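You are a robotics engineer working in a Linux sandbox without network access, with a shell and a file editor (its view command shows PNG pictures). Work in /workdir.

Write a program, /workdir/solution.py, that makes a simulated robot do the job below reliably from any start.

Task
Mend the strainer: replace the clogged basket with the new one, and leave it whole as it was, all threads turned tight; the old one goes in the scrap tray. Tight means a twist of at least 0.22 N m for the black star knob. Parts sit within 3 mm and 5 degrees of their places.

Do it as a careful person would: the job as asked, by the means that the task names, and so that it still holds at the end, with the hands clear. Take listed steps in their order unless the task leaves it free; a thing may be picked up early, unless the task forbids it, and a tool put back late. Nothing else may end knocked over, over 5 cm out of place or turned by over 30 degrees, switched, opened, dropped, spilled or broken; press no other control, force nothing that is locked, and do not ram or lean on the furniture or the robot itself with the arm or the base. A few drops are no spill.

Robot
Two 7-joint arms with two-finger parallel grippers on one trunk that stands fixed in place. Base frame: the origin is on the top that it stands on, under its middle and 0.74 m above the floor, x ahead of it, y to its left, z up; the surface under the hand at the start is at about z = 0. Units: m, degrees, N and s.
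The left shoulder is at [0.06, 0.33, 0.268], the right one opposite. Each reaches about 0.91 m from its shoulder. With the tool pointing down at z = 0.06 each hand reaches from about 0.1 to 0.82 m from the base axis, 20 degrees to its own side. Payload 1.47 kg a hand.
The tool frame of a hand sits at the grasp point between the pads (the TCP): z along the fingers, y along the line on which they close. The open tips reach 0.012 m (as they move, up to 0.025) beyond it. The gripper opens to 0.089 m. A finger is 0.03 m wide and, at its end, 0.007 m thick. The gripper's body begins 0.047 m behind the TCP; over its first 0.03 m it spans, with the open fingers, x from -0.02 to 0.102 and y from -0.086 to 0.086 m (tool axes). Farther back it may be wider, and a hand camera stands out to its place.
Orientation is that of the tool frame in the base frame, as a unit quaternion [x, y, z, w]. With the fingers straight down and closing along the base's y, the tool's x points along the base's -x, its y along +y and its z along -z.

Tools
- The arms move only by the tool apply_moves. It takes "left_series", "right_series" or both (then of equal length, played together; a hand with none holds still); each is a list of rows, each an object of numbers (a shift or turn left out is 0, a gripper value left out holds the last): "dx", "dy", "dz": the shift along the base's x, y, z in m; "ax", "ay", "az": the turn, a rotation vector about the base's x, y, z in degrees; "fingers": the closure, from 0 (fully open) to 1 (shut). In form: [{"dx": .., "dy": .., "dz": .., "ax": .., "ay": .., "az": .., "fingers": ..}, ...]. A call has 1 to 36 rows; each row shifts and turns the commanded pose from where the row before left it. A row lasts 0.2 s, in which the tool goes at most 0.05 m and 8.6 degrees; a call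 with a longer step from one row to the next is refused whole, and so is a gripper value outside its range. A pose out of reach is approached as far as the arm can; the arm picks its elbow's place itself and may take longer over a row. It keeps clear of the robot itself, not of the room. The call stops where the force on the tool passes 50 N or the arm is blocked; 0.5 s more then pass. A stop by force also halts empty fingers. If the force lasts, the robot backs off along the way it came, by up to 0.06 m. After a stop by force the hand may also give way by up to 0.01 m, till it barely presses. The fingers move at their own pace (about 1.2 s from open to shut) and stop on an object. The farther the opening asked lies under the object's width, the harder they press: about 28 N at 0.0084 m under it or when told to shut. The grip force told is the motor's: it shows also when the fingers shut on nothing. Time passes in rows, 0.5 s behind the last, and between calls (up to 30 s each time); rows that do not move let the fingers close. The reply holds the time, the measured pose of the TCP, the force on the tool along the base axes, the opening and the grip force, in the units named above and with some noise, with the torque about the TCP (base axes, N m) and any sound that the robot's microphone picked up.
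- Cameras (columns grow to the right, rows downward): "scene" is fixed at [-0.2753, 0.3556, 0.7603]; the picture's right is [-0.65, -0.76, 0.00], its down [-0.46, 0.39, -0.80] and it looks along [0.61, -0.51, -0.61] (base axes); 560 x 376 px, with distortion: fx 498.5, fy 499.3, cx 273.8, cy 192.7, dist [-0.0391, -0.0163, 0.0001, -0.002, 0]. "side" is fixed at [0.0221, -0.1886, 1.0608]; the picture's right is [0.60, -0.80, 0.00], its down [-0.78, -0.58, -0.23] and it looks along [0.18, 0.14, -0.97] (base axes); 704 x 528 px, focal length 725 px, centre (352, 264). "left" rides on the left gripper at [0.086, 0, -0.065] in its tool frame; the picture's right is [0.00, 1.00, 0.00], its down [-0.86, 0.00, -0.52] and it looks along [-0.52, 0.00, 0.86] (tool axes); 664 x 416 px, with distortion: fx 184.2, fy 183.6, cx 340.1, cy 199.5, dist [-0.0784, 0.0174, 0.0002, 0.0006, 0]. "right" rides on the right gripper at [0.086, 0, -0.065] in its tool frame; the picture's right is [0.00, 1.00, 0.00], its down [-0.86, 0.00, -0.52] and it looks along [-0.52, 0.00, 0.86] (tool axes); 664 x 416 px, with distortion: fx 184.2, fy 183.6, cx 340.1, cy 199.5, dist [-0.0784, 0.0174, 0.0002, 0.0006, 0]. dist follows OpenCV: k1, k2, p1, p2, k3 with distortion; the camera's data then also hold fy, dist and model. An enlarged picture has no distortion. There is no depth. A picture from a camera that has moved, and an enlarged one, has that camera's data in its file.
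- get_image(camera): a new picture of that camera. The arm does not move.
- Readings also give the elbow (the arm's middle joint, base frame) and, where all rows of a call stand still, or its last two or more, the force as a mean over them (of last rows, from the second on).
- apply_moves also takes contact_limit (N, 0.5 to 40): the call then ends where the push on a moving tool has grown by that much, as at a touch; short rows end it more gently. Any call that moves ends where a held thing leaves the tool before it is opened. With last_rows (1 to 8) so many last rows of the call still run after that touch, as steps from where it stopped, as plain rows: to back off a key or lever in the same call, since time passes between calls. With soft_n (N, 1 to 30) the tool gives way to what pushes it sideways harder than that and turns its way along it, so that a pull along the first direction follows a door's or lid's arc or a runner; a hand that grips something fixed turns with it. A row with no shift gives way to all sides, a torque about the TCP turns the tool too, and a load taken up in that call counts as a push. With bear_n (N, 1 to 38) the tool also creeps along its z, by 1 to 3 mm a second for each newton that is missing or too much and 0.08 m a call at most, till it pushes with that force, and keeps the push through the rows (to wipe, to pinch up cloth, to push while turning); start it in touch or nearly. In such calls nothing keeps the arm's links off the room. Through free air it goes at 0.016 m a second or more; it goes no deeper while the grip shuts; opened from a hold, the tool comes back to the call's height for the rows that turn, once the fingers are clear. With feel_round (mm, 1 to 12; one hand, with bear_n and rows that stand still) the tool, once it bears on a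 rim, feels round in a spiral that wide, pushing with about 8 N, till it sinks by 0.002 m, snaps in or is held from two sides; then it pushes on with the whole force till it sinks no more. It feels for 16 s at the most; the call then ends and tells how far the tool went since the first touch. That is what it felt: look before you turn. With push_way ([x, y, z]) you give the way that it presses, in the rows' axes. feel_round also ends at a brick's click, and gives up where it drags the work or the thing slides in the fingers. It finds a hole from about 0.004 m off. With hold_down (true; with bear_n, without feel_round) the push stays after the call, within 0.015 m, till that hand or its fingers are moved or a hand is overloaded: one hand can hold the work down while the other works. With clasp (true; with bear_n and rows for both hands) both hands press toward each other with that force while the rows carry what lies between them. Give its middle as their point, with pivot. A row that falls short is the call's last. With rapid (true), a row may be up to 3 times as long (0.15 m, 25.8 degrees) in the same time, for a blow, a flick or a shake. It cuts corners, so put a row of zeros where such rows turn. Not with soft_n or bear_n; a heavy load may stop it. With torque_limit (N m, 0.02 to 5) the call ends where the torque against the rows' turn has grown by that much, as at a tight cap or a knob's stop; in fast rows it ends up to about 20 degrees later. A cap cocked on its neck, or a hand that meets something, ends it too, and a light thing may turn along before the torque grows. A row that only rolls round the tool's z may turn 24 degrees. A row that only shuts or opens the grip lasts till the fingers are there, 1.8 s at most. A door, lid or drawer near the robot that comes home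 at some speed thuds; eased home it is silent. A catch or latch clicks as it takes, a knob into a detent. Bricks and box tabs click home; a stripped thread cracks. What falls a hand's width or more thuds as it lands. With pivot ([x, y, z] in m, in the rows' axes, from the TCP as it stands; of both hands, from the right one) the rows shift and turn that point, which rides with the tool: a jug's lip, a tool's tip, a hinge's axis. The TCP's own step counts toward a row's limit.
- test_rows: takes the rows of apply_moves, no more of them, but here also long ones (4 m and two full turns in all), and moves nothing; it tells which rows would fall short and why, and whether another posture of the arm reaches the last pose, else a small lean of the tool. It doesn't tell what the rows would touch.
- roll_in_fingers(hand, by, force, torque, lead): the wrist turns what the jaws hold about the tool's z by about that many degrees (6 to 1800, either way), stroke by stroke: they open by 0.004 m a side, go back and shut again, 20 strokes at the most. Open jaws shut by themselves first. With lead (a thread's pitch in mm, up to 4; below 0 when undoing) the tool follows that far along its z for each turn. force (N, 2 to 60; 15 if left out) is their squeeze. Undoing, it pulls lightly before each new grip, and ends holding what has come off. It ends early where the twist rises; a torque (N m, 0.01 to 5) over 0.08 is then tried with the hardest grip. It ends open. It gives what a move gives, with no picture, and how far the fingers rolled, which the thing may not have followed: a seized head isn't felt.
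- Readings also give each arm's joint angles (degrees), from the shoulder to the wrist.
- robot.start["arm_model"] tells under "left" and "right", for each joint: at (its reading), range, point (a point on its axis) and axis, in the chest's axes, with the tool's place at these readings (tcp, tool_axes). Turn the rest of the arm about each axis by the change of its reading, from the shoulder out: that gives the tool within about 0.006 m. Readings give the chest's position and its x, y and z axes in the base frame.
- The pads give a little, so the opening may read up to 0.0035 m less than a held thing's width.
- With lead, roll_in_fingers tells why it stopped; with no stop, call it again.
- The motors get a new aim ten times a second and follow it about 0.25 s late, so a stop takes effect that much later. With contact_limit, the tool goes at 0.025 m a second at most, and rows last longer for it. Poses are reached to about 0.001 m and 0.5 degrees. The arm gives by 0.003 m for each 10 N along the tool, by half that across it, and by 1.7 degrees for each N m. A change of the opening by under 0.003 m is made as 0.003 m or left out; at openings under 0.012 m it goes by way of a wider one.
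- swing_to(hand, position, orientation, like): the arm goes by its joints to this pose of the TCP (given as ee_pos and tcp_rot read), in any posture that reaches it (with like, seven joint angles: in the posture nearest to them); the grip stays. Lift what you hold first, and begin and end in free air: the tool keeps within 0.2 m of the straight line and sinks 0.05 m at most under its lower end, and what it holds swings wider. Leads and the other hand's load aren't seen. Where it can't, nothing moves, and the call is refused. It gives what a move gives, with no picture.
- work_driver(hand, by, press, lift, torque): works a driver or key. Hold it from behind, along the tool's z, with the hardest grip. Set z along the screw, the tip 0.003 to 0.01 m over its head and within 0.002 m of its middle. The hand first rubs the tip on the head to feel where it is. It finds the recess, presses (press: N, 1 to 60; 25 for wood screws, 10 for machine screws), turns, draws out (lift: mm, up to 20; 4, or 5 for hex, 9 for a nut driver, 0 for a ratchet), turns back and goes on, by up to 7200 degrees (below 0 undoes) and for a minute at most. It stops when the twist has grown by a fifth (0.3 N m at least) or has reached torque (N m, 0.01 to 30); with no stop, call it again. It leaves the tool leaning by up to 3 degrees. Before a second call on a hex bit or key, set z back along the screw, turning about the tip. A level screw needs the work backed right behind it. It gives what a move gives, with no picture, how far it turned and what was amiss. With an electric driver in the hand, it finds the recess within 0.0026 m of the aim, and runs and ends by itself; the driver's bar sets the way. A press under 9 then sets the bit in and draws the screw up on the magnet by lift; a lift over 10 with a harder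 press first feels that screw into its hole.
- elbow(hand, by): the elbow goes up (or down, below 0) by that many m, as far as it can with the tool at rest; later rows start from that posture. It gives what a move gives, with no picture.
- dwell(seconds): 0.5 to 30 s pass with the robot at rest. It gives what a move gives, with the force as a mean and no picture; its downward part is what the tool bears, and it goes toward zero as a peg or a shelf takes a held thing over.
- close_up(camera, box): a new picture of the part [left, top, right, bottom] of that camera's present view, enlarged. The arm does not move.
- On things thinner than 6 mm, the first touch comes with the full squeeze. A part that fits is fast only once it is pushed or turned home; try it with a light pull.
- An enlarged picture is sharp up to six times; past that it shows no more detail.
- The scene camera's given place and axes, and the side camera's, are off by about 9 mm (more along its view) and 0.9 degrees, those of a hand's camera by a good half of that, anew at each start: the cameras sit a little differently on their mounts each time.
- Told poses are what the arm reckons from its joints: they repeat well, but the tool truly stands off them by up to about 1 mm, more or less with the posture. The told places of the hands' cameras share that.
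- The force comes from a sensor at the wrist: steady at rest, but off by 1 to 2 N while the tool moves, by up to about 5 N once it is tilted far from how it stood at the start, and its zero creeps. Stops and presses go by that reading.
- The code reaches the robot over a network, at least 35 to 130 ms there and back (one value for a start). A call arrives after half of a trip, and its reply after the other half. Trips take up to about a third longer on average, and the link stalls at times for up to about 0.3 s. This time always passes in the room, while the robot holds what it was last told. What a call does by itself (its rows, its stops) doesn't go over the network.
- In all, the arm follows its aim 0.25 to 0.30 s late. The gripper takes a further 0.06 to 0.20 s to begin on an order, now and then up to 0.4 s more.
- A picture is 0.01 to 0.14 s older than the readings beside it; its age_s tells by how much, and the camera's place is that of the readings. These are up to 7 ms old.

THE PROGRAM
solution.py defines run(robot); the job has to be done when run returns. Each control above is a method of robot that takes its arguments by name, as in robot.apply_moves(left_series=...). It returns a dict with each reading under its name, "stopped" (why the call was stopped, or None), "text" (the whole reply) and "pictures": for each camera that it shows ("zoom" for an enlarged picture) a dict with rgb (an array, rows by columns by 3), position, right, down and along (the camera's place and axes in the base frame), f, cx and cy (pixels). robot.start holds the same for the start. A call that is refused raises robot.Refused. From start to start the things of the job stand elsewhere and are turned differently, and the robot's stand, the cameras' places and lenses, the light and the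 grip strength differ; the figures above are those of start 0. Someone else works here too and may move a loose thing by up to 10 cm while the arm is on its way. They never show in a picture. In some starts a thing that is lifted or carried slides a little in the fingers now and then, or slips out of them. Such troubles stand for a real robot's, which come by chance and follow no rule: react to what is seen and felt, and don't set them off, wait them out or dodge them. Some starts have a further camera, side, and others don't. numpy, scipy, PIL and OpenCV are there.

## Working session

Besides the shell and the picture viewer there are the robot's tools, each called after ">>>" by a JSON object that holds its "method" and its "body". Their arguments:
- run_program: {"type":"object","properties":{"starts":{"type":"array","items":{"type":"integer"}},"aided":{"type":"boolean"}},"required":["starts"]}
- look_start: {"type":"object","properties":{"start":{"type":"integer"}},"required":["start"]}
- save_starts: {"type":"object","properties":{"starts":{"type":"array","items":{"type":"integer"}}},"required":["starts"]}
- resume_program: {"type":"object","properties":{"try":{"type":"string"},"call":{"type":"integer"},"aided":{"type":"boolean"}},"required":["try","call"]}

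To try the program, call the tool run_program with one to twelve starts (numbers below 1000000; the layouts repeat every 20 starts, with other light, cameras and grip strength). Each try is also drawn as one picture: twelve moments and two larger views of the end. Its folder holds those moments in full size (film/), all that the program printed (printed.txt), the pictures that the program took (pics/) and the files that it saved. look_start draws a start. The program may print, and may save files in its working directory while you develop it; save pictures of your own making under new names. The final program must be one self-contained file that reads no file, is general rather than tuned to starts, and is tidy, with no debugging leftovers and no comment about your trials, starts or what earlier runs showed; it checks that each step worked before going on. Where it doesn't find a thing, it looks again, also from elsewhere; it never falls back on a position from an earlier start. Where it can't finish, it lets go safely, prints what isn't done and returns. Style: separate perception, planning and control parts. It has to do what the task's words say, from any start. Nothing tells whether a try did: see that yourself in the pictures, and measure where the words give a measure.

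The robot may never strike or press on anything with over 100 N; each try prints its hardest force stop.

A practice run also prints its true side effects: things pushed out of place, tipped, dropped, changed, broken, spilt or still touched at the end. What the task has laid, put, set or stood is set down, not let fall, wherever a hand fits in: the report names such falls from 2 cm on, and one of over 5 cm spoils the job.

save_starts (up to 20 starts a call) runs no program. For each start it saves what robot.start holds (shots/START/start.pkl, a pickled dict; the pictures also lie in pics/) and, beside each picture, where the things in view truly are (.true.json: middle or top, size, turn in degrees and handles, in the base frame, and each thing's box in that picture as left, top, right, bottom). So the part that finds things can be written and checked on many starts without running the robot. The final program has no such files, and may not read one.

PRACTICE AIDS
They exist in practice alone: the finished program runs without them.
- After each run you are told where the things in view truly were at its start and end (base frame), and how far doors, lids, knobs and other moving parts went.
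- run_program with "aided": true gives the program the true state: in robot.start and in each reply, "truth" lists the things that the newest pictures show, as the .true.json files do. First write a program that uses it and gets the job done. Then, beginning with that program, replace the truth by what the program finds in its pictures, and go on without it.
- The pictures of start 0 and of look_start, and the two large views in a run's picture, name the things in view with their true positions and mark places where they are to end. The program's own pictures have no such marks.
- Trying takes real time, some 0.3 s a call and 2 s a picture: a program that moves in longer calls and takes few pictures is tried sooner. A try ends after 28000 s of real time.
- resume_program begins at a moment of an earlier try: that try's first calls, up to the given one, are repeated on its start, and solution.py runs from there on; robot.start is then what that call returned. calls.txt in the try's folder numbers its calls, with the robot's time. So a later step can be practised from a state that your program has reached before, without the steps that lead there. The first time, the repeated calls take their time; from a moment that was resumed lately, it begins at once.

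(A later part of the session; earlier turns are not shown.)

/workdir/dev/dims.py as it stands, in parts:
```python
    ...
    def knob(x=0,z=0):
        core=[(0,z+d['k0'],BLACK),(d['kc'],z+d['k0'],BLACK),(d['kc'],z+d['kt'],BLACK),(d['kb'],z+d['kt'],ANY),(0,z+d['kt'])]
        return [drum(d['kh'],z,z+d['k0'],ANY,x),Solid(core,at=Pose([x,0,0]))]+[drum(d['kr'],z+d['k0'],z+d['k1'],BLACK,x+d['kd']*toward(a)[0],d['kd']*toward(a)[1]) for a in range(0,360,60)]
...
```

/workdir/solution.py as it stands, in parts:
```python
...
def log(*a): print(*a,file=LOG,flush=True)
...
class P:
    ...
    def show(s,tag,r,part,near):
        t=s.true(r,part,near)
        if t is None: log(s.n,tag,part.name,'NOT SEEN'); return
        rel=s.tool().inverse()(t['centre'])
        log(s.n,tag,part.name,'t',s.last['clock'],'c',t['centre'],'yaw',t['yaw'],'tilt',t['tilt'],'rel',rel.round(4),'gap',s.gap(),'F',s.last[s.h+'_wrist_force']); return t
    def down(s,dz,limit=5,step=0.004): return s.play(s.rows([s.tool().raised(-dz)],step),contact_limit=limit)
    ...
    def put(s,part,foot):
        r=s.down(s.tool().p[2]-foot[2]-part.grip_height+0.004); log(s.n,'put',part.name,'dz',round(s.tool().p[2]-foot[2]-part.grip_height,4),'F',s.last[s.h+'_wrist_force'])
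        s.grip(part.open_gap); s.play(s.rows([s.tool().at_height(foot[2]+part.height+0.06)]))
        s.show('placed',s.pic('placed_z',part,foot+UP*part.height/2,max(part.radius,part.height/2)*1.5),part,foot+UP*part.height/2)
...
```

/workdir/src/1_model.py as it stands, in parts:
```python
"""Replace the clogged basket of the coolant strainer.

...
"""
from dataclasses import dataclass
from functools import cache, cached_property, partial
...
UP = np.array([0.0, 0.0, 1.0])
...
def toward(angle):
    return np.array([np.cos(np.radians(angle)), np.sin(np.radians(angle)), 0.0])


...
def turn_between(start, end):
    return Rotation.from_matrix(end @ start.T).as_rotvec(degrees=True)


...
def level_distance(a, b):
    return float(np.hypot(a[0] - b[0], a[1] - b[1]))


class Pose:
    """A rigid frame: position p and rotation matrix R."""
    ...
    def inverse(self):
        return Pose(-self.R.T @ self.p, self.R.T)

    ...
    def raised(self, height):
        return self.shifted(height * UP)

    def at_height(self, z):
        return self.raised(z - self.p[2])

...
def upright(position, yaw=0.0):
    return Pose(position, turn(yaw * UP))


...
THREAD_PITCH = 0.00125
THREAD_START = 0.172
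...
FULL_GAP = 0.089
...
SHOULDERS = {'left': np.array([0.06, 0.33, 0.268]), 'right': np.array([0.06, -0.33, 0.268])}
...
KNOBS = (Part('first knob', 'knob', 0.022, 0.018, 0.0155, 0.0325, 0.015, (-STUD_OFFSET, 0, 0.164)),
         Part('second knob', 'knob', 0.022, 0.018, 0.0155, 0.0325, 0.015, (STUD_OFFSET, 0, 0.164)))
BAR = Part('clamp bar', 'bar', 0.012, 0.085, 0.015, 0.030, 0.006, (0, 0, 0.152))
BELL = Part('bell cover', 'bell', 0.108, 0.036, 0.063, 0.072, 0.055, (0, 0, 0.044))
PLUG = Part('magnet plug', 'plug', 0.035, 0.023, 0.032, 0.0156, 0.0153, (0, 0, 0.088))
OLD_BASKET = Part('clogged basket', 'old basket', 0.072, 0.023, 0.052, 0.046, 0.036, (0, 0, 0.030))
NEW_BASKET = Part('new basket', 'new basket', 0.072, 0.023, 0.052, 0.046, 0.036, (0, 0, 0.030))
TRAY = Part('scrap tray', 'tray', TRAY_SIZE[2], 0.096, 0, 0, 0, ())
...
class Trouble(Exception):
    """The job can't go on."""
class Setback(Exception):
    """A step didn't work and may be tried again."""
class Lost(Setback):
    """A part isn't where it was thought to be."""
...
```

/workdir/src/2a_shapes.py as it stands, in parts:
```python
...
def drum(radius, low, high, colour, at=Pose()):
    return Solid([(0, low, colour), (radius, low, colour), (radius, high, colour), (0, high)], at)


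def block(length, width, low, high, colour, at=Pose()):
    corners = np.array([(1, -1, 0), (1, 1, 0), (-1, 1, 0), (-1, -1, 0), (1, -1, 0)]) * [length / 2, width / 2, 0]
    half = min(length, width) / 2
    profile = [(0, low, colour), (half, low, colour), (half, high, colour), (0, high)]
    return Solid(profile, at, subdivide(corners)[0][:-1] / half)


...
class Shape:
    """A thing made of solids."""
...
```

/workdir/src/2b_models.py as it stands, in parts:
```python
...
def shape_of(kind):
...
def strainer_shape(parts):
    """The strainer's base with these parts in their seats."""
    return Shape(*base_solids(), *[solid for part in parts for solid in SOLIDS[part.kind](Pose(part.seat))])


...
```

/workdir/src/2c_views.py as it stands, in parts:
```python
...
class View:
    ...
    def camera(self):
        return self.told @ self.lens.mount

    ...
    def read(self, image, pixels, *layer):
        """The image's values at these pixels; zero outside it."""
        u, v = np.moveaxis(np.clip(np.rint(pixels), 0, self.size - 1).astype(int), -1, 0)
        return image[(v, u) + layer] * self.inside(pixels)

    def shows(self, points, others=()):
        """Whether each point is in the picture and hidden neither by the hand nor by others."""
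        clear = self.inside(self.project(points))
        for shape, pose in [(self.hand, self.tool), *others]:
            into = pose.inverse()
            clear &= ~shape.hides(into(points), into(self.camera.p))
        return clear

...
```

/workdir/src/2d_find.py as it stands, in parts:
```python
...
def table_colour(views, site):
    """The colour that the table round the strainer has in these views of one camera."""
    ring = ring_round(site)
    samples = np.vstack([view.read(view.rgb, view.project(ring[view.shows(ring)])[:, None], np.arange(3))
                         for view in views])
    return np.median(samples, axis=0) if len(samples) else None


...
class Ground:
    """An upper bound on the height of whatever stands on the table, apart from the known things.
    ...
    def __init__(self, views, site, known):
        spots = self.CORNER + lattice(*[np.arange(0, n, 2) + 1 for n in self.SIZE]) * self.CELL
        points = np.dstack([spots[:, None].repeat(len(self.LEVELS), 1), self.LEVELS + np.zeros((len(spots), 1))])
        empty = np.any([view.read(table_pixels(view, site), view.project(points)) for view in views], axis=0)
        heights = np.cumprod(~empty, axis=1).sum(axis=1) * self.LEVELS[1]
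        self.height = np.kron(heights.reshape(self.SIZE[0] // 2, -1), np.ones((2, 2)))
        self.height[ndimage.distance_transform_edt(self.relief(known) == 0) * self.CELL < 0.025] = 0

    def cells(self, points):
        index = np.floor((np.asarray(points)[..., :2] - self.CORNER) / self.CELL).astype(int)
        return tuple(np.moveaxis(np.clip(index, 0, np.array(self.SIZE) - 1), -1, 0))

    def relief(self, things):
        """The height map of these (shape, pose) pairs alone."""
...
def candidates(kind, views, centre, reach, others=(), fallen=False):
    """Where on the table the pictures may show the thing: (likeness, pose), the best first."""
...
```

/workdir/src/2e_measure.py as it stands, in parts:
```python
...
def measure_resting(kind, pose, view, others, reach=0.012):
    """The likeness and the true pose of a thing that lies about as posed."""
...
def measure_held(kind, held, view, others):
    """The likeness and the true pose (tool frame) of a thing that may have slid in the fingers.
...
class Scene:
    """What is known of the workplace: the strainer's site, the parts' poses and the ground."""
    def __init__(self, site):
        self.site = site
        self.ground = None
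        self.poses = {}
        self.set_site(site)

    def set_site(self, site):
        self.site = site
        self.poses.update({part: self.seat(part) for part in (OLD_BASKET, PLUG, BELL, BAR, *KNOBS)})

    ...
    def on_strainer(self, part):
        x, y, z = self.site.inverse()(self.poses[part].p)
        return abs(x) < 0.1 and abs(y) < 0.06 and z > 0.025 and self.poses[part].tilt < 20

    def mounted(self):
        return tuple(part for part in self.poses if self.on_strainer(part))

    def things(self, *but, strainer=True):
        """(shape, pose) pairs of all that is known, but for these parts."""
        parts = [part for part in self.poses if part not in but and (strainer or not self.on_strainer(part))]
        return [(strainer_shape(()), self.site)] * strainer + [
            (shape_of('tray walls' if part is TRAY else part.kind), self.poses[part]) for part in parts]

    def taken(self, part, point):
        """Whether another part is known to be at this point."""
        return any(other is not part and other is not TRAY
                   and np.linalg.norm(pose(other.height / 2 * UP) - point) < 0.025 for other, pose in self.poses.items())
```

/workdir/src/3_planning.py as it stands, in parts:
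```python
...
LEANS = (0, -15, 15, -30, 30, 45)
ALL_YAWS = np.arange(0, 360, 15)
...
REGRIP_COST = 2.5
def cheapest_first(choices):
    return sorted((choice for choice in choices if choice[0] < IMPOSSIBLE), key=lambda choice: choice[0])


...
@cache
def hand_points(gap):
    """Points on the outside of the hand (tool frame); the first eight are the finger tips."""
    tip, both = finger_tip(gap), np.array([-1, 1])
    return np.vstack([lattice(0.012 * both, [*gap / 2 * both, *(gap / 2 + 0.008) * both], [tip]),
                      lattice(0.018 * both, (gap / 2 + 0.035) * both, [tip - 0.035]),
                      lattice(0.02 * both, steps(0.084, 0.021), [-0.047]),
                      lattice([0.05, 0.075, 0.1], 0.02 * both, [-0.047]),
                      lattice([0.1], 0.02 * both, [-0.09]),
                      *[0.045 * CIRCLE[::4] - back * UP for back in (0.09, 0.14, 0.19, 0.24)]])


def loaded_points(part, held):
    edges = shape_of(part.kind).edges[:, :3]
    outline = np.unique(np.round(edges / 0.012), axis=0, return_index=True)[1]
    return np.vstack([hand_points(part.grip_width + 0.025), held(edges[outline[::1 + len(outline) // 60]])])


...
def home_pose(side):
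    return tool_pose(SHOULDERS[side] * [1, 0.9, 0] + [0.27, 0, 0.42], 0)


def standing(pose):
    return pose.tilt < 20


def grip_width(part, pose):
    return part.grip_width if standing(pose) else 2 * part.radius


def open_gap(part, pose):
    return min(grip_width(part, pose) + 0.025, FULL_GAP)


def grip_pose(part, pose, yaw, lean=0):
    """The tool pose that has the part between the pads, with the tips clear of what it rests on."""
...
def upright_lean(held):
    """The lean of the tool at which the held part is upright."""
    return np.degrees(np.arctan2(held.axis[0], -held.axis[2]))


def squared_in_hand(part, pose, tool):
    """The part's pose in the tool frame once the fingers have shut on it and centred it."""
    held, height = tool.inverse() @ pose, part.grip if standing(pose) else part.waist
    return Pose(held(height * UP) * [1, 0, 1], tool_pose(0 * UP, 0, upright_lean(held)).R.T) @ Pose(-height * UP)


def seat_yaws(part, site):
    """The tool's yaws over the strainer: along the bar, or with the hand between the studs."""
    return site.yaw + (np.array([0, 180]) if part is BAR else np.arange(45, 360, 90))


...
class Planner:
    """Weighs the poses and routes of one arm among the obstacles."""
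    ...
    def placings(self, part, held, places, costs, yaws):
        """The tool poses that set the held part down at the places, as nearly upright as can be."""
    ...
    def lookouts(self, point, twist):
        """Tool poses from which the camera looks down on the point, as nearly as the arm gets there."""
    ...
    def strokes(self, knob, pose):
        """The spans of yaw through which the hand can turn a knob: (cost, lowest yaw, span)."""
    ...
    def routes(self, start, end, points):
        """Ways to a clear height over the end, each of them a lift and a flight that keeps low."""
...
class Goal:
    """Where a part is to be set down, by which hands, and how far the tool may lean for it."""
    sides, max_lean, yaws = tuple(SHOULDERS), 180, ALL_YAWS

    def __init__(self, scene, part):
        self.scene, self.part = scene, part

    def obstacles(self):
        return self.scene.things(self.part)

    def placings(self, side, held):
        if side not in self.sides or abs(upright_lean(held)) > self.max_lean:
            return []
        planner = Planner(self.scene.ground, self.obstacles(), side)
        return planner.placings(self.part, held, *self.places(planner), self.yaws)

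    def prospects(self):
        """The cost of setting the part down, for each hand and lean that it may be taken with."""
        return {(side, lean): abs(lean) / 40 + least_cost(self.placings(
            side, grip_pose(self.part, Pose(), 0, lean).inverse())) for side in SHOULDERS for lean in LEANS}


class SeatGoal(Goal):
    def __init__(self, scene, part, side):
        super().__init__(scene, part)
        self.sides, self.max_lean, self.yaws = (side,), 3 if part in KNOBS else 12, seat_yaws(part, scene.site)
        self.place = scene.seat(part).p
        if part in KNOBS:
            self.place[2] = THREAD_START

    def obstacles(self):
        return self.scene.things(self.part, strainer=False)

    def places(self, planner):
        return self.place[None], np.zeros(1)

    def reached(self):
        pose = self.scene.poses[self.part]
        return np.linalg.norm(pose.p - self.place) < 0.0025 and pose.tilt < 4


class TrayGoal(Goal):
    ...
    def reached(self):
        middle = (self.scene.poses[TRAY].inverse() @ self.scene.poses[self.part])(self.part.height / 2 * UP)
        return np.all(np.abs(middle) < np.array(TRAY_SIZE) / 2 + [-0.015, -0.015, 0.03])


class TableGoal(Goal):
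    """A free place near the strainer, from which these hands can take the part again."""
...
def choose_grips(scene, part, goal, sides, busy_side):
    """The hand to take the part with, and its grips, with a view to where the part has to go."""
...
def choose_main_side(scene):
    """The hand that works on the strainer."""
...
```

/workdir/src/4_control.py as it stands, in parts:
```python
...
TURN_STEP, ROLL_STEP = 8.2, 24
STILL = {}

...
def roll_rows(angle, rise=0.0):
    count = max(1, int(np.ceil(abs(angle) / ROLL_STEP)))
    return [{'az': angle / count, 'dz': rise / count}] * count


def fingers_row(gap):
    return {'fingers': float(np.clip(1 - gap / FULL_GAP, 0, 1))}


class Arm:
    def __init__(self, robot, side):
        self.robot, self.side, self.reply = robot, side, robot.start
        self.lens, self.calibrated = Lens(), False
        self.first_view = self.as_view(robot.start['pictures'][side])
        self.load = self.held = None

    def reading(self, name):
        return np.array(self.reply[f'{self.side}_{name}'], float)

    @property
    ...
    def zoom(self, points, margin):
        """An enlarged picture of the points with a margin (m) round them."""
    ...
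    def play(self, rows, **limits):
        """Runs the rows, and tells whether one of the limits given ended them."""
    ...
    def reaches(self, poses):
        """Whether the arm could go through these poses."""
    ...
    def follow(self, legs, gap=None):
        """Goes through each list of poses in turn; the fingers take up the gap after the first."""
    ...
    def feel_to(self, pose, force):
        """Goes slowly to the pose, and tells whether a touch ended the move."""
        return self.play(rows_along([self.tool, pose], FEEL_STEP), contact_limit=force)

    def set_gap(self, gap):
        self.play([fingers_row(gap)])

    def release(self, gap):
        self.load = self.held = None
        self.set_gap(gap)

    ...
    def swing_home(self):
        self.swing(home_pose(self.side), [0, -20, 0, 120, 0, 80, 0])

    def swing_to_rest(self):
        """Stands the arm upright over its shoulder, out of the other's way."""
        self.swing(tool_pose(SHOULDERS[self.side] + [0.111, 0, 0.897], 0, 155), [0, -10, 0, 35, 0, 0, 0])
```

```bash
cd /workdir; python3 - <<'E'
s=open('src/2d_find.py').read()
s=s.replace("""        self.height[ndimage.distance_transform_edt(self.relief(known) == 0) * self.CELL < 0.025] = 0
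""","""        self.clear(known)

    def clear(self, known):
        covered = ndimage.binary_fill_holes(self.relief(known) > 0)
        self.height[ndimage.distance_transform_edt(~covered) * self.CELL < 0.025] = 0
""")
open('src/2d_find.py','w').write(s)
s=open('src/2e_measure.py').read()
s=s.replace('''    def mounted(self):
        return tuple(part for part in self.poses if self.on_strainer(part))
''','''    def showing(self):
        """The parts that are to be seen on the strainer."""
        mounted = [part for part in self.poses if self.on_strainer(part)]
        return tuple(part for part in mounted if BELL not in mounted or part in (BELL, BAR, *KNOBS))
''')
s=s.replace("""        self.site = site
        self.ground = None
""","""        self.ground = None
""")
open('src/2e_measure.py','w').write(s)
s=open('src/3_planning.py').read()
s=s.replace('''    def __init__(self, scene, part, side):
        super().__init__(scene, part)
        self.sides, self.max_lean, self.yaws = (side,), 3 if part in KNOBS else 12, seat_yaws(part, scene.site)
        self.place = scene.seat(part).p
        if part in KNOBS:
            self.place[2] = THREAD_START
''','''    max_lean, slack = 12, 0.0025

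    def __init__(self, scene, part, side):
        super().__init__(scene, part)
        self.sides, self.yaws, self.place = (side,), seat_yaws(part, scene.site), scene.seat(part).p
''')
s=s.replace('''        return np.linalg.norm(pose.p - self.place) < 0.0025 and pose.tilt < 4
''','''        return np.linalg.norm(pose.p - self.scene.seat(self.part).p) < 0.0025 and pose.tilt < 4


class StudGoal(SeatGoal):
    """A knob goes on where the thread begins, with the wrist wound up for the first stroke."""
    max_lean = 3

    def __init__(self, scene, knob, side, yaw):
        super().__init__(scene, knob, side)
        self.yaws, self.place[2] = [yaw], THREAD_START
''')
s=s.replace('''    """Where a part is to be set down, by which hands, and how far the tool may lean for it."""
    sides, max_lean, yaws = tuple(SHOULDERS), 180, ALL_YAWS
''','''    """Where a part is to be set down and by which hands.

    The tool may lean by max_lean for it, and the part may touch down too early by slack.
    """
    sides, yaws, max_lean, slack = tuple(SHOULDERS), ALL_YAWS, 180, 0.012
''')
s=s.replace('''    def prospects(self):
        return dict.fromkeys(product(SHOULDERS, LEANS), 0)

''','''    def prospects(self):
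        return dict.fromkeys(product(SHOULDERS, LEANS), 0)

    def direct_placings(self, side, held):
        return self.placings(side, held)

''')
s=s.replace('''

class SeatGoal''','''
    def direct_placings(self, side, held):
        """The placings that are no worse than taking the part anew in another way."""
        limit = min(self.prospects().values()) + REGRIP_COST
        return [choice for choice in self.placings(side, held) if choice[0] < limit]


class SeatGoal''')
s+='''

def search_lookouts(centre):
    """(point, twist, reach) for a search that begins at the centre and widens."""
    near = [(centre, twist, reach) for twist, reach in ((0, 0.2), (130, 0.35), (-130, 0.35))]
    return near + [(centre + 0.25 * toward(angle), twist, 0.7) for angle in range(0, 360, 90) for twist in (-80, 80)]
'''
open('src/3_planning.py','w').write(s)
E
cat > src/5_job.py <<'E'


# ----------------------------------------------------------------------------------------------
# Control: the steps of the work, each with its checks
# ----------------------------------------------------------------------------------------------

STRAINER_SPOTTED, PART_SPOTTED, CALIBRATED, SEEN, SEEN_IN_HAND = 0.17, 0.38, 0.5, 0.4, 0.27
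WORK_CENTRE = np.array([0.35, 0.0, 0.0])
ATTEMPTS = 12
ROLLING_GAP = 0.046
SNUG_TORQUE, TIGHT_TORQUE = 0.1, 0.45
THREAD_TURN = (THREAD_START - KNOBS[0].seat[2]) / THREAD_PITCH * 360


class Worker:
    def __init__(self, robot):
        self.arms = {side: Arm(robot, side) for side in SHOULDERS}
        self.views = [arm.first_view for arm in self.arms.values()]
        self.arm = self.main = self.scene = None
        self.missing, self.strokes = [], {}

    # Getting about

    def planner(self):
        return Planner(self.scene.ground, self.scene.things(self.arm.load), self.arm.side)

    def approach(self, choices, gap=None, then=()):
        """Goes to a clear height over the first choice that the arm can reach, and gives it."""
        arm, planner = self.arm, self.planner()
        start = arm.tool
        points = loaded_points(arm.load, arm.held) if arm.load else np.vstack(
            [hand_points(round(width, 3)) for width in (arm.gap, gap or arm.gap)])
        for _, tool in cheapest_first((cost + effort(start, tool), tool) for cost, tool in choices)[:16]:
            for lift, flight in planner.routes(start, tool, points):
                if arm.reaches([*lift, *flight, tool, *then]):
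                    arm.follow([lift, flight], gap)
                    return tool
        return None

    def engage(self, side):
        """Lets this arm take over from the other."""
        if self.arm.side != side:
            self.approach([(0, home_pose(self.arm.side))])
            self.arm.swing_to_rest()
            self.arm = self.arms[side]
            self.arm.swing_home()
        if not self.arm.calibrated:
            self.calibrate()

    def back_off(self):
        with suppress(Setback):
            if not self.arm.load:
                self.arm.set_gap(self.arm.gap + 0.02)
            self.arm.follow([[self.arm.tool.raised(0.05)]])

    def keep_trying(self, step, *arguments):
        """Repeats a step till it tells that it is done, searching for whatever gets lost."""
        last = None
        for _ in range(ATTEMPTS):
            try:
                while self.missing:
                    self.search(self.missing[-1])
                    self.missing.pop()
                if step(*arguments):
                    return
            except Setback as setback:
                last = setback
                if isinstance(setback, Lost):
                    self.note_loss(setback.part)
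                self.back_off()
        raise Trouble(last or 'it was tried too often')

    def note_loss(self, part):
        if part is self.arm.load:
            self.scene.poses[part] = upright(self.arm.tool.p * (1 - UP))
            self.arm.release(0.02)
        if part not in self.missing:
            self.missing.append(part)

    # Looking

    def survey(self):
        for arm in sorted(self.arms.values(), key=lambda arm: abs(arm.tool.p[1])):
            arm.swing_home()
        self.scene = Scene(self.spot_strainer())
        self.map_table()
        self.main = choose_main_side(self.scene)
        self.arm = self.arms[self.main]
        next(arm for arm in self.arms.values() if arm is not self.arm).swing_to_rest()
        self.scene.set_site(self.calibrate())
        self.map_table()
        for part in (TRAY, NEW_BASKET):
            if part not in self.scene.poses:
                self.search(part)

    def spot_strainer(self):
        for angle in (0, 110, -220):
            for arm in self.arms.values():
                if angle:
                    arm.play(roll_rows(angle))
                self.views.append(arm.view())
            found = candidates('strainer', self.views, WORK_CENTRE, 0.6)
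            if found and found[0][0] > STRAINER_SPOTTED:
                return found[0][1]
        raise Trouble('the strainer is nowhere to be seen')

    def map_table(self):
        scene = self.scene
        for arm in self.arms.values():
            arm.lens.table_colour = table_colour([view for view in self.views if view.lens is arm.lens], scene.site)
        for part in (TRAY, NEW_BASKET):
            found = candidates(part.kind, self.views, scene.site.p, 0.6, scene.things(part))
            if found and found[0][0] > PART_SPOTTED:
                scene.poses[part] = found[0][1]
        scene.ground = Ground(self.views, scene.site, scene.things())

    def calibrate(self):
        """Looks at the strainer from three sides; gives its pose as this arm's camera has it."""
        arm, site, parts = self.arm, self.scene.site, self.scene.showing()
        for twists in ((-110, 0, 110), (130, 20, -90)):
            views = []
            for twist in twists:
                if self.approach(self.planner().lookouts(site.p, twist)):
                    self.views.append(arm.view())
                    views.append(arm.zoom(site(strainer_shape(parts).edges[:, :3]), 0.025))
            if len(views) > 1:
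                score, site = calibrate(views, site, parts)
                if score > CALIBRATED:
                    arm.calibrated = True
                    return site
        raise Trouble('the strainer could not be measured')

    def zoom_on(self, part, pose, margin):
        return self.arm.zoom(pose(shape_of(part.kind).edges[:, :3]), margin)

    def in_the_way(self, part):
        """What may hide the part from the camera."""
        arm = self.arm
        load = [(shape_of(arm.load.kind), arm.tool @ arm.held)] if arm.load not in (None, part) else []
        return self.scene.things(part, arm.load) + load

    def look(self, part, reach=0.012):
        """Measures the part where it is thought to be."""
        pose = self.scene.poses[part]
        score, pose = measure_resting(part.kind, pose, self.zoom_on(part, pose, reach + 0.005),
                                      self.in_the_way(part), reach)
        if score < SEEN:
            raise Lost(part)
        self.scene.poses[part] = pose

    def look_at_load(self):
        """Measures how the load sits in the fingers, and tells whether that could be seen."""
        arm, part = self.arm, self.arm.load
        score, held = measure_held(part.kind, arm.held, self.zoom_on(part, arm.tool @ arm.held, 0.012),
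                                   self.in_the_way(part))
        if score > SEEN_IN_HAND:
            arm.held = held
        return score > SEEN_IN_HAND

    def search(self, part):
        scene = self.scene
        centre = scene.poses.get(part, scene.site).p * (1 - UP)
        views = []
        for point, twist, reach in search_lookouts(centre):
            if self.approach(self.planner().lookouts(point, twist)):
                views.append(self.arm.view())
                score, pose = max(self.sightings(part, views[-3:], centre, reach), key=lambda fit: fit[0],
                                  default=(0, None))
                if score > SEEN:
                    scene.poses[part] = pose
                    scene.ground.clear(scene.things(self.arm.load))
                    return
        raise Trouble(f'the {part.name} is nowhere to be seen')

    def sightings(self, part, views, centre, reach):
        """Takes a closer look at each place in sight where the part may be: (likeness, pose)."""
        scene, shape, others = self.scene, shape_of(part.kind), self.in_the_way(part)
        if part.seat and level_distance(centre, scene.site.p) < 0.15:
            view = self.zoom_on(part, scene.seat(part), 0.04)
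            for height in (0, 0.008, 0.014, 0.025):
                yield measure_resting(part.kind, scene.seat(part).raised(height), view, others, 0.012 * (height > 0))
        for fallen in (False, True):
            for score, pose in candidates(part.kind, views, centre, reach, others, fallen)[:3]:
                point = pose(shape.middle)
                if score > 0.15 and views[-1].shows(point[None], others)[0] and not scene.taken(part, point):
                    yield identify(part.kind, point, self.zoom_on(part, pose, 0.03), others)

    # Taking and setting down

    def fetch(self, part, goal):
        scene = self.scene
        sides = [self.main] if scene.on_strainer(part) else list(SHOULDERS)
        looked_from = None
        for _ in range(6):
            side, choices = choose_grips(scene, part, goal, sides, self.arm.side)
            self.engage(side)
            tool = self.approach(choices, open_gap(part, scene.poses[part]))
            if tool is None:
                sides.remove(side)
                if not sides:
                    raise Trouble(f'the {part.name} is out of reach')
            elif looked_from and level_distance(tool.p, looked_from.p) < 0.015:
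                self.take(part, tool)
                self.arm.load, self.arm.held = part, squared_in_hand(part, scene.poses[part], self.arm.tool)
                return
            else:
                self.look(part)
                looked_from = tool
        raise Setback(f'the {part.name} would not keep still')

    def take(self, part, tool):
        """Goes down round the part, makes sure that it is still there, and shuts the fingers."""
        arm = self.arm
        arm.feel_to(tool, 8)
        self.look(part, 0.004)
        if arm.tool.p[2] > tool.p[2] + 0.005:
            raise Setback(f'the hand met something on its way to the {part.name}')
        arm.set_gap(0)
        if abs(arm.gap - grip_width(part, self.scene.poses[part])) > 0.007:
            raise Lost(part)

    def set_down(self, goal):
        """Lowers the load on to the goal, still gripped; tells whether this grip allowed that."""
        arm, part = self.arm, self.arm.load
        if not self.approach(goal.direct_placings(arm.side, arm.held)):
            return False
        if isinstance(goal, TrayGoal):
            self.look(TRAY)
        if not self.look_at_load() and not isinstance(goal, TableGoal):
            return False
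        tool = self.approach(goal.direct_placings(arm.side, arm.held))
        if tool is None:
            return False
        wanted = tool @ arm.held
        arm.feel_to(tool.raised(-0.004), 5)
        if arm.tool.p[2] > tool.p[2] + goal.slack:
            self.look_at_load()
            if (arm.tool @ arm.held).p[2] > wanted.p[2] + goal.slack:
                goal.note_miss(wanted.p)
                raise Setback(f'the {part.name} would not go down into its place')
        self.scene.poses[part] = wanted if not standing(wanted) else upright(wanted.p, wanted.yaw)
        return True

    def let_go(self, part):
        """Opens the fingers, rises, and makes sure that the part stands where it was put."""
        self.arm.release(open_gap(part, self.scene.poses[part]))
        self.approach([(0, self.arm.tool)])
        if not standing(self.scene.poses[part]):
            raise Lost(part)
        self.look(part, 0.006)

    def advance(self, part, goal):
        """Does the next thing that brings the part to its goal; tells whether it is there."""
        if not self.arm.load:
            if goal.reached():
                return True
            if part in KNOBS and self.scene.on_strainer(part):
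                self.unscrew(part)
            else:
                self.fetch(part, goal)
        if goal.wants_new_grip() or not self.set_down(goal):
            if not self.set_down(TableGoal(self.scene, part, goal.sides)):
                raise Trouble(f'there is no free place for the {part.name}')
        elif isinstance(goal, StudGoal):
            self.run_down(part)
        self.let_go(part)
        return False

    # Turning the knobs

    def take_knob(self, knob, to_tighten):
        """Grips a knob on its stud, at the start of a stroke."""
        scene = self.scene
        for looked in (False, True):
            pose = scene.poses[knob]
            if level_distance(pose.p, scene.seat(knob).p) < 0.004:
                pose = upright(scene.seat(knob).at_height(pose.p[2]).p, pose.yaw)
            planner = Planner(scene.ground, scene.things(strainer=False), self.main)
            for _, low, span in planner.strokes(knob, pose)[:8]:
                sweep = [grip_pose(knob, pose, yaw) for yaw in low + np.arange(0, span + 1, 60)]
                sweep = sweep[::-1] if to_tighten else sweep
                if self.approach([(0, sweep[0])], open_gap(knob, pose), sweep):
                    self.strokes[knob] = (low, span)
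                    break
            else:
                raise Trouble(f'the hand has no room to turn the {knob.name}')
            if not looked:
                self.look(knob, 0.006)
        self.take(knob, sweep[0])

    def unscrew(self, knob):
        """Turns the knob, stroke by stroke, till it comes off at a light pull."""
        self.engage(self.main)
        arm = self.arm
        self.take_knob(knob, to_tighten=False)
        span, weight = self.strokes[knob][1], None
        for _ in range(int(1.6 * THREAD_TURN / span)):
            arm.play([*roll_rows(span, span / 360 * THREAD_PITCH), STILL, STILL])
            weight = arm.reading('wrist_force')[2]
            arm.play([{'dz': 0.003}, STILL, STILL, STILL])
            if weight - arm.reading('wrist_force')[2] < 3:
                start = arm.tool
                if not arm.feel_to(start.raised(0.006), 6):
                    arm.load, arm.held = knob, grip_pose(knob, Pose(), 0).inverse()
                    return
                arm.follow([[start]])
            arm.play([{'dz': -0.003}, STILL, *regrip_rows(-span)])
        raise Setback(f'the {knob.name} would not come off')

    def run_down(self, knob):
        """Turns the gripped knob down its stud, stroke by stroke, till it is snug."""
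        arm, (low, span) = self.arm, self.strokes[knob]
        seat, turned = self.scene.seat(knob), 0
        arm.load = None
        arm.play([{'dz': -0.001}])
        for _ in range(int(1.6 * THREAD_TURN / span)):
            stroke = (arm.tool.yaw - low + 30) % 360 - 30
            snug = arm.play(roll_rows(-stroke, -stroke / 360 * THREAD_PITCH), torque_limit=SNUG_TORQUE)
            left = (arm.tool.yaw - low + 30) % 360 - 30
            turned += stroke - left
            if snug and turned > 0.8 * THREAD_TURN:
                self.scene.poses[knob] = upright(seat.p, arm.tool.yaw)
                return
            foot = seat.raised(max(THREAD_TURN - turned, 0) / 360 * THREAD_PITCH)
            arm.play(regrip_rows(60 * ((span - left + 6) // 60), grip_pose(knob, foot, 0).p - arm.tool.p))
        raise Lost(knob)

    def tighten(self, knob):
        """Turns a snug knob on in small steps; tells whether the twist grew to the torque wanted."""
        arm = self.arm
        self.take_knob(knob, to_tighten=True)
        tight = False
        for _ in range(self.strokes[knob][1] // 4):
            arm.play([*roll_rows(-4), STILL, STILL])
            if arm.reading('torque')[2] > TIGHT_TORQUE:
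                tight = True
                break
        self.scene.poses[knob] = upright(self.scene.seat(knob).p, arm.tool.yaw)
        self.let_go(knob)
        return tight and SeatGoal(self.scene, knob, self.main).reached()

    # The steps of the job

    def take_off(self, part):
        self.keep_trying(self.advance, part, TableGoal(self.scene, part, [self.main]))

    def scrap(self, part):
        self.keep_trying(self.advance, part, TrayGoal(self.scene, part))

    def put_on(self, part):
        goal = (StudGoal(self.scene, part, self.main, sum(self.strokes[part])) if part in KNOBS
                else SeatGoal(self.scene, part, self.main))
        self.keep_trying(self.advance, part, goal)

    def make_tight(self, knob):
        self.keep_trying(self.tighten, knob)

    def withdraw(self):
        """Sets down whatever is still held, and takes the hand out of the way."""
        arm = self.arm
        if arm is None:
            return
        with suppress(Setback, Trouble):
            if arm.load and self.set_down(TableGoal(self.scene, arm.load, [])):
                arm.release(FULL_GAP)
        self.back_off()
        with suppress(Setback):
            self.approach([(0, home_pose(arm.side))])


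# ----------------------------------------------------------------------------------------------
# The job
# ----------------------------------------------------------------------------------------------

def run(robot):
    worker = Worker(robot)
    steps_left = [('look over the table', worker.survey)]
    for words, step, parts in (('take the {} off', worker.take_off, (*KNOBS, BAR, BELL, PLUG)),
                               ('put the {} in the scrap tray', worker.scrap, (OLD_BASKET,)),
                               ('put the {} in its place', worker.put_on, (NEW_BASKET, PLUG, BELL, BAR, *KNOBS)),
                               ('tighten the {}', worker.make_tight, KNOBS)):
        steps_left += [(words.format(part.name), partial(step, part)) for part in parts]
    try:
        while steps_left:
            steps_left[0][1]()
            steps_left.pop(0)
        print('The strainer is mended, and the clogged basket is in the scrap tray.')
    except (Trouble, Setback, robot.Refused) as trouble:
        print(f'Stopped: {trouble}. Not done: {"; ".join(words for words, _ in steps_left)}.')
    worker.withdraw()
E
python3 - <<'E'
s=open('/workdir/src/1_model.py').read()
s=s.replace("from dataclasses import","from contextlib import suppress\nfrom dataclasses import")
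open('/workdir/src/1_model.py','w').write(s)
s=open('/workdir/src/4_control.py').read()
s=s.replace('''

class Arm:''','''

def regrip_rows(angle, shift=(0, 0, 0)):
    """Lets go of a knob, rolls back round it and grips it again."""
    return [fingers_row(ROLLING_GAP), dict(zip(('dx', 'dy', 'dz'), map(float, shift))), *roll_rows(angle),
            STILL, STILL, fingers_row(0)]


class Arm:''').replace("STILL = {}","ROLLING_GAP = 0.046\nSTILL = {}").replace("return [{'az': angle / count, 'dz': rise / count}] * count","return [{'az': float(angle / count), 'dz': float(rise / count)}] * count")
open('/workdir/src/4_control.py','w').write(s)
s=open('/workdir/src/5_job.py').read()
s=s.replace("ROLLING_GAP = 0.046\n","").replace("span, weight = self.strokes[knob][1], None","span = self.strokes[knob][1]")
open('/workdir/src/5_job.py','w').write(s)
s=open('/workdir/src/3_planning.py').read()
s=s.replace('''@cache
def hand_points''','''def effort(start, end):
    """A small cost that favours the nearer of two choices that are otherwise alike."""
    return level_distance(start.p, end.p) + np.linalg.norm(turn_between(start.R, end.R)) / 400


@cache
def hand_points''')
s=s.replace('''        self.scene, self.part = scene, part

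    def obstacles(self):
        return self.scene.things(self.part)
''','''        self.scene, self.part, self.misses = scene, part, 0

    def obstacles(self):
        return self.scene.things(self.part)

    def note_miss(self, place):
        self.misses += 1

    def wants_new_grip(self):
        """After two misses with one grip, the part is better set down and taken anew."""
        wanted, self.misses = self.misses >= 2, self.misses % 2
        return wanted
''')
s=s.replace('''    def prospects(self):
        return dict.fromkeys''','''    def note_miss(self, place):
        self.scene.ground.block(Shape(drum(self.part.radius, 0, 0.04, ANY)), Pose(place))

    def prospects(self):
        return dict.fromkeys''')
open('/workdir/src/3_planning.py','w').write(s)
s=open('/workdir/src/2d_find.py').read()
s=s.replace('''    def cells(self, points):''','''    def block(self, shape, pose):
        self.height = np.maximum(self.height, self.relief([(shape, pose)]))

    def cells(self, points):''')
open('/workdir/src/2d_find.py','w').write(s)
E
cat > dev/hooks.py <<'E'


# ---- dev hooks (not in the final file) ----
import time as _time, pickle as _pickle, traceback as _tb
np.set_printoptions(precision=4, suppress=True, linewidth=220)
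_LOG = open('log.txt', 'w'); _S = dict(n=0, t=0, truth=[], robot=None, depth=0)
def _log(*a): print(f"{_S['n']:4d} {_S['t']:6.1f}", ' ' * _S['depth'], *a, file=_LOG, flush=True)
_NAMES = {'knob': 'knob', 'bar': 'clamp bar', 'bell': 'bell', 'plug': 'plug', 'old basket': 'clogged', 'new basket': 'new basket', 'tray': 'tray'}
class _Spy:
    def __init__(s, r): s._r = r; s.start = r.start; s.Refused = r.Refused
    def __getattr__(s, name):
        def call(**k):
            _S['n'] += 1
            try: r = getattr(s._r, name)(**k)
            except s._r.Refused as e: _log('REFUSED', name, str(e)[:200]); raise
            if r.get('clock') is not None: _S['t'] = r['clock']
            if 'truth' in r and r.get('pictures'): _S['truth'] = r['truth']
            ex = [l for l in r['text'].split('\n') if any(w in l for w in ('out of reach', 'fall short', 'sound', 'heard'))]
            if r.get('stopped') or ex: _log('  .', name, (r.get('stopped') or '')[:110], '|', ' / '.join(ex)[:170])
            return r
        return call
def _err(kind, pose):
    L = [t for t in _S['truth'] if _NAMES[kind] in t['name'] and 'centre' in t]
    if not L: return ''
    h = {'knob': .022, 'bar': .012, 'bell': .108, 'plug': .035, 'tray': .04}.get(kind, .072); c = pose(h / 2 * UP)
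    t = min(L, key=lambda t: np.linalg.norm(c - t['centre']))
    return f"err {((c - t['centre']) * 1000).round(1)} ttilt {t['tilt']}"
def _ps(p): return f'{p.p} yaw {p.yaw:.0f} tilt {p.tilt:.0f}'
def _wrapf(name, after):
    f = globals()[name]
    def g(*a, **k):
        t = _time.process_time(); r = f(*a, **k); after(r, _time.process_time() - t, *a, **k); return r
    globals()[name] = g
def _save(tag, kind, pose, view, others):
    pic, lens, tool, gap = view.source
    _pickle.dump(dict(kind=kind, pose=(pose.p, pose.R), pic=pic, mount=(lens.mount.p, lens.mount.R), table=lens.table_colour, tool=(tool.p, tool.R), gap=gap, truth=_S['truth']), open(f"m_{_S['n']}_{tag}.pkl", 'wb'))
def _a_rest(r, dt, kind, pose, view, others, *a):
    if _S.get('quiet'): return
    _log('  rest', kind, f'{r[0]:.2f}', _ps(r[1]), _err(kind, r[1]))
    if r[0] < .47: _save('rest', kind, pose, view, others)
def _a_held(r, dt, kind, held, view, others):
    _log('  held', kind, f'{r[0]:.2f}', 'moved', ((r[1].p - held.p) * 1000).round(1), f'lean {upright_lean(r[1]):.1f}', _err(kind, view.tool @ r[1]))
    if r[0] < .33: _save('held', kind, held, view, others)
_wrapf('measure_resting', _a_rest); _wrapf('measure_held', _a_held)
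_idf = identify
def identify(kind, point, view, others):
    _S['quiet'] = 1; r = _idf(kind, point, view, others); _S['quiet'] = 0
    _log('  identify', kind, f'{r[0]:.2f}', _ps(r[1]), _err(kind, r[1])); _save('id', kind, Pose(point), view, others); return r
_wrapf('candidates', lambda r, dt, kind, *a, **k: _log('  cand', kind, f'{dt:.1f}s', [(round(float(s), 2), p.p[:2].round(3).tolist(), round(p.tilt)) for s, p in r[:3]]))
_wrapf('calibrate', lambda r, dt, views, *a: _log('  calib', f'{r[0]:.2f}', _ps(r[1]), (views[0].lens.mount.p * 1000).round(1), _err('bar', r[1].raised(.152))))
_wrapf('choose_main_side', lambda r, dt, *a: _log('  main', r))
_wrapf('choose_grips', lambda r, dt, *a: _log('  grips', r[0], f'{dt:.1f}s', [(round(c, 1), round(t.yaw), round(t.lean)) for c, t in r[1][:3]]))
def _wrapm(cls, name, after=None, before=True):
    f = getattr(cls, name)
    def g(self, *a, **k):
        if before: _log(name, *[getattr(x, 'name', type(x).__name__ if isinstance(x, Goal) else x) for x in a if isinstance(x, (Part, Goal, str))])
        _S['depth'] += 1
        try: r = f(self, *a, **k)
        except (Setback, Trouble) as e:
            if not hasattr(e, 'told'): e.told = 1; _log('!!', type(e).__name__, str(e)[:150])
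            raise
        finally: _S['depth'] -= 1
        if after: after(self, r, *a, **k)
        return r
    setattr(cls, name, g)
for _n in ('take_off', 'scrap', 'put_on', 'make_tight', 'search', 'fetch', 'set_down', 'unscrew', 'run_down', 'withdraw', 'let_go', 'calibrate'): _wrapm(Worker, _n)
_wrapm(Worker, 'approach', lambda s, r, ch, *a, **k: _log('  at', s.arm.side, s.arm.tool.p, f'yaw {s.arm.tool.yaw:.0f} lean {s.arm.tool.lean:.0f}', 'NONE' if r is None else f'cost {[c for c, t in ch if t is r][0]:.1f}'), False)
_wrapm(Worker, 'take', lambda s, r, *a: _log('  gap', s.arm.gap), False)
_wrapm(Worker, 'take_knob', lambda s, r, k, *a, **kw: _log('  stroke', np.round(s.strokes[k])), False)
_wrapm(Arm, 'feel_to', lambda s, r, pose, f: _log('  felt', r, 'dz', round((s.tool.p[2] - pose.p[2]) * 1000, 1), s.reading('wrist_force')), False)
def _a_play(s, r, rows, **k):
    if any(abs(x.get('az', 0)) > 10 or x.get('az') == -4 or x.get('dz') == .003 for x in rows) and not any('ax' in x for x in rows):
        _log('   ~', s.tool.p, f'{s.tool.yaw:.0f}', s.gap, s.reading('wrist_force'), s.reading('torque'))
_wrapm(Arm, 'play', _a_play, False)
def _a_map(s, r):
    G = s.scene.ground; im = cv2.applyColorMap((np.minimum(G.height / .28, 1) * 255).astype(np.uint8), cv2.COLORMAP_JET); im[G.height == 0] = 200; im[G.relief(s.scene.things()) > 0] = 0
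    cv2.imwrite('ground.png', im[::-1, ::-1])
_wrapm(Worker, 'map_table', _a_map, False)
_run = run
def run(robot):
    try: _run(_Spy(robot))
    except Exception: _log(_tb.format_exc()); raise
    finally: _log('END')
E
cat > build.sh <<'E'
#!/bin/sh
# build.sh [dev] [extra files]
cd /workdir; cat src/*.py > solution.py
if [ "$1" = dev ]; then shift; cat dev/hooks.py "$@" >> solution.py; fi
python3 -m py_compile solution.py && wc -l solution.py
E
chmod +x build.sh; ./build.sh dev; python3 -m pyflakes solution.py 2>&1 | head
```

```text
1829 solution.py
python3.13: No module named pyflakes
```

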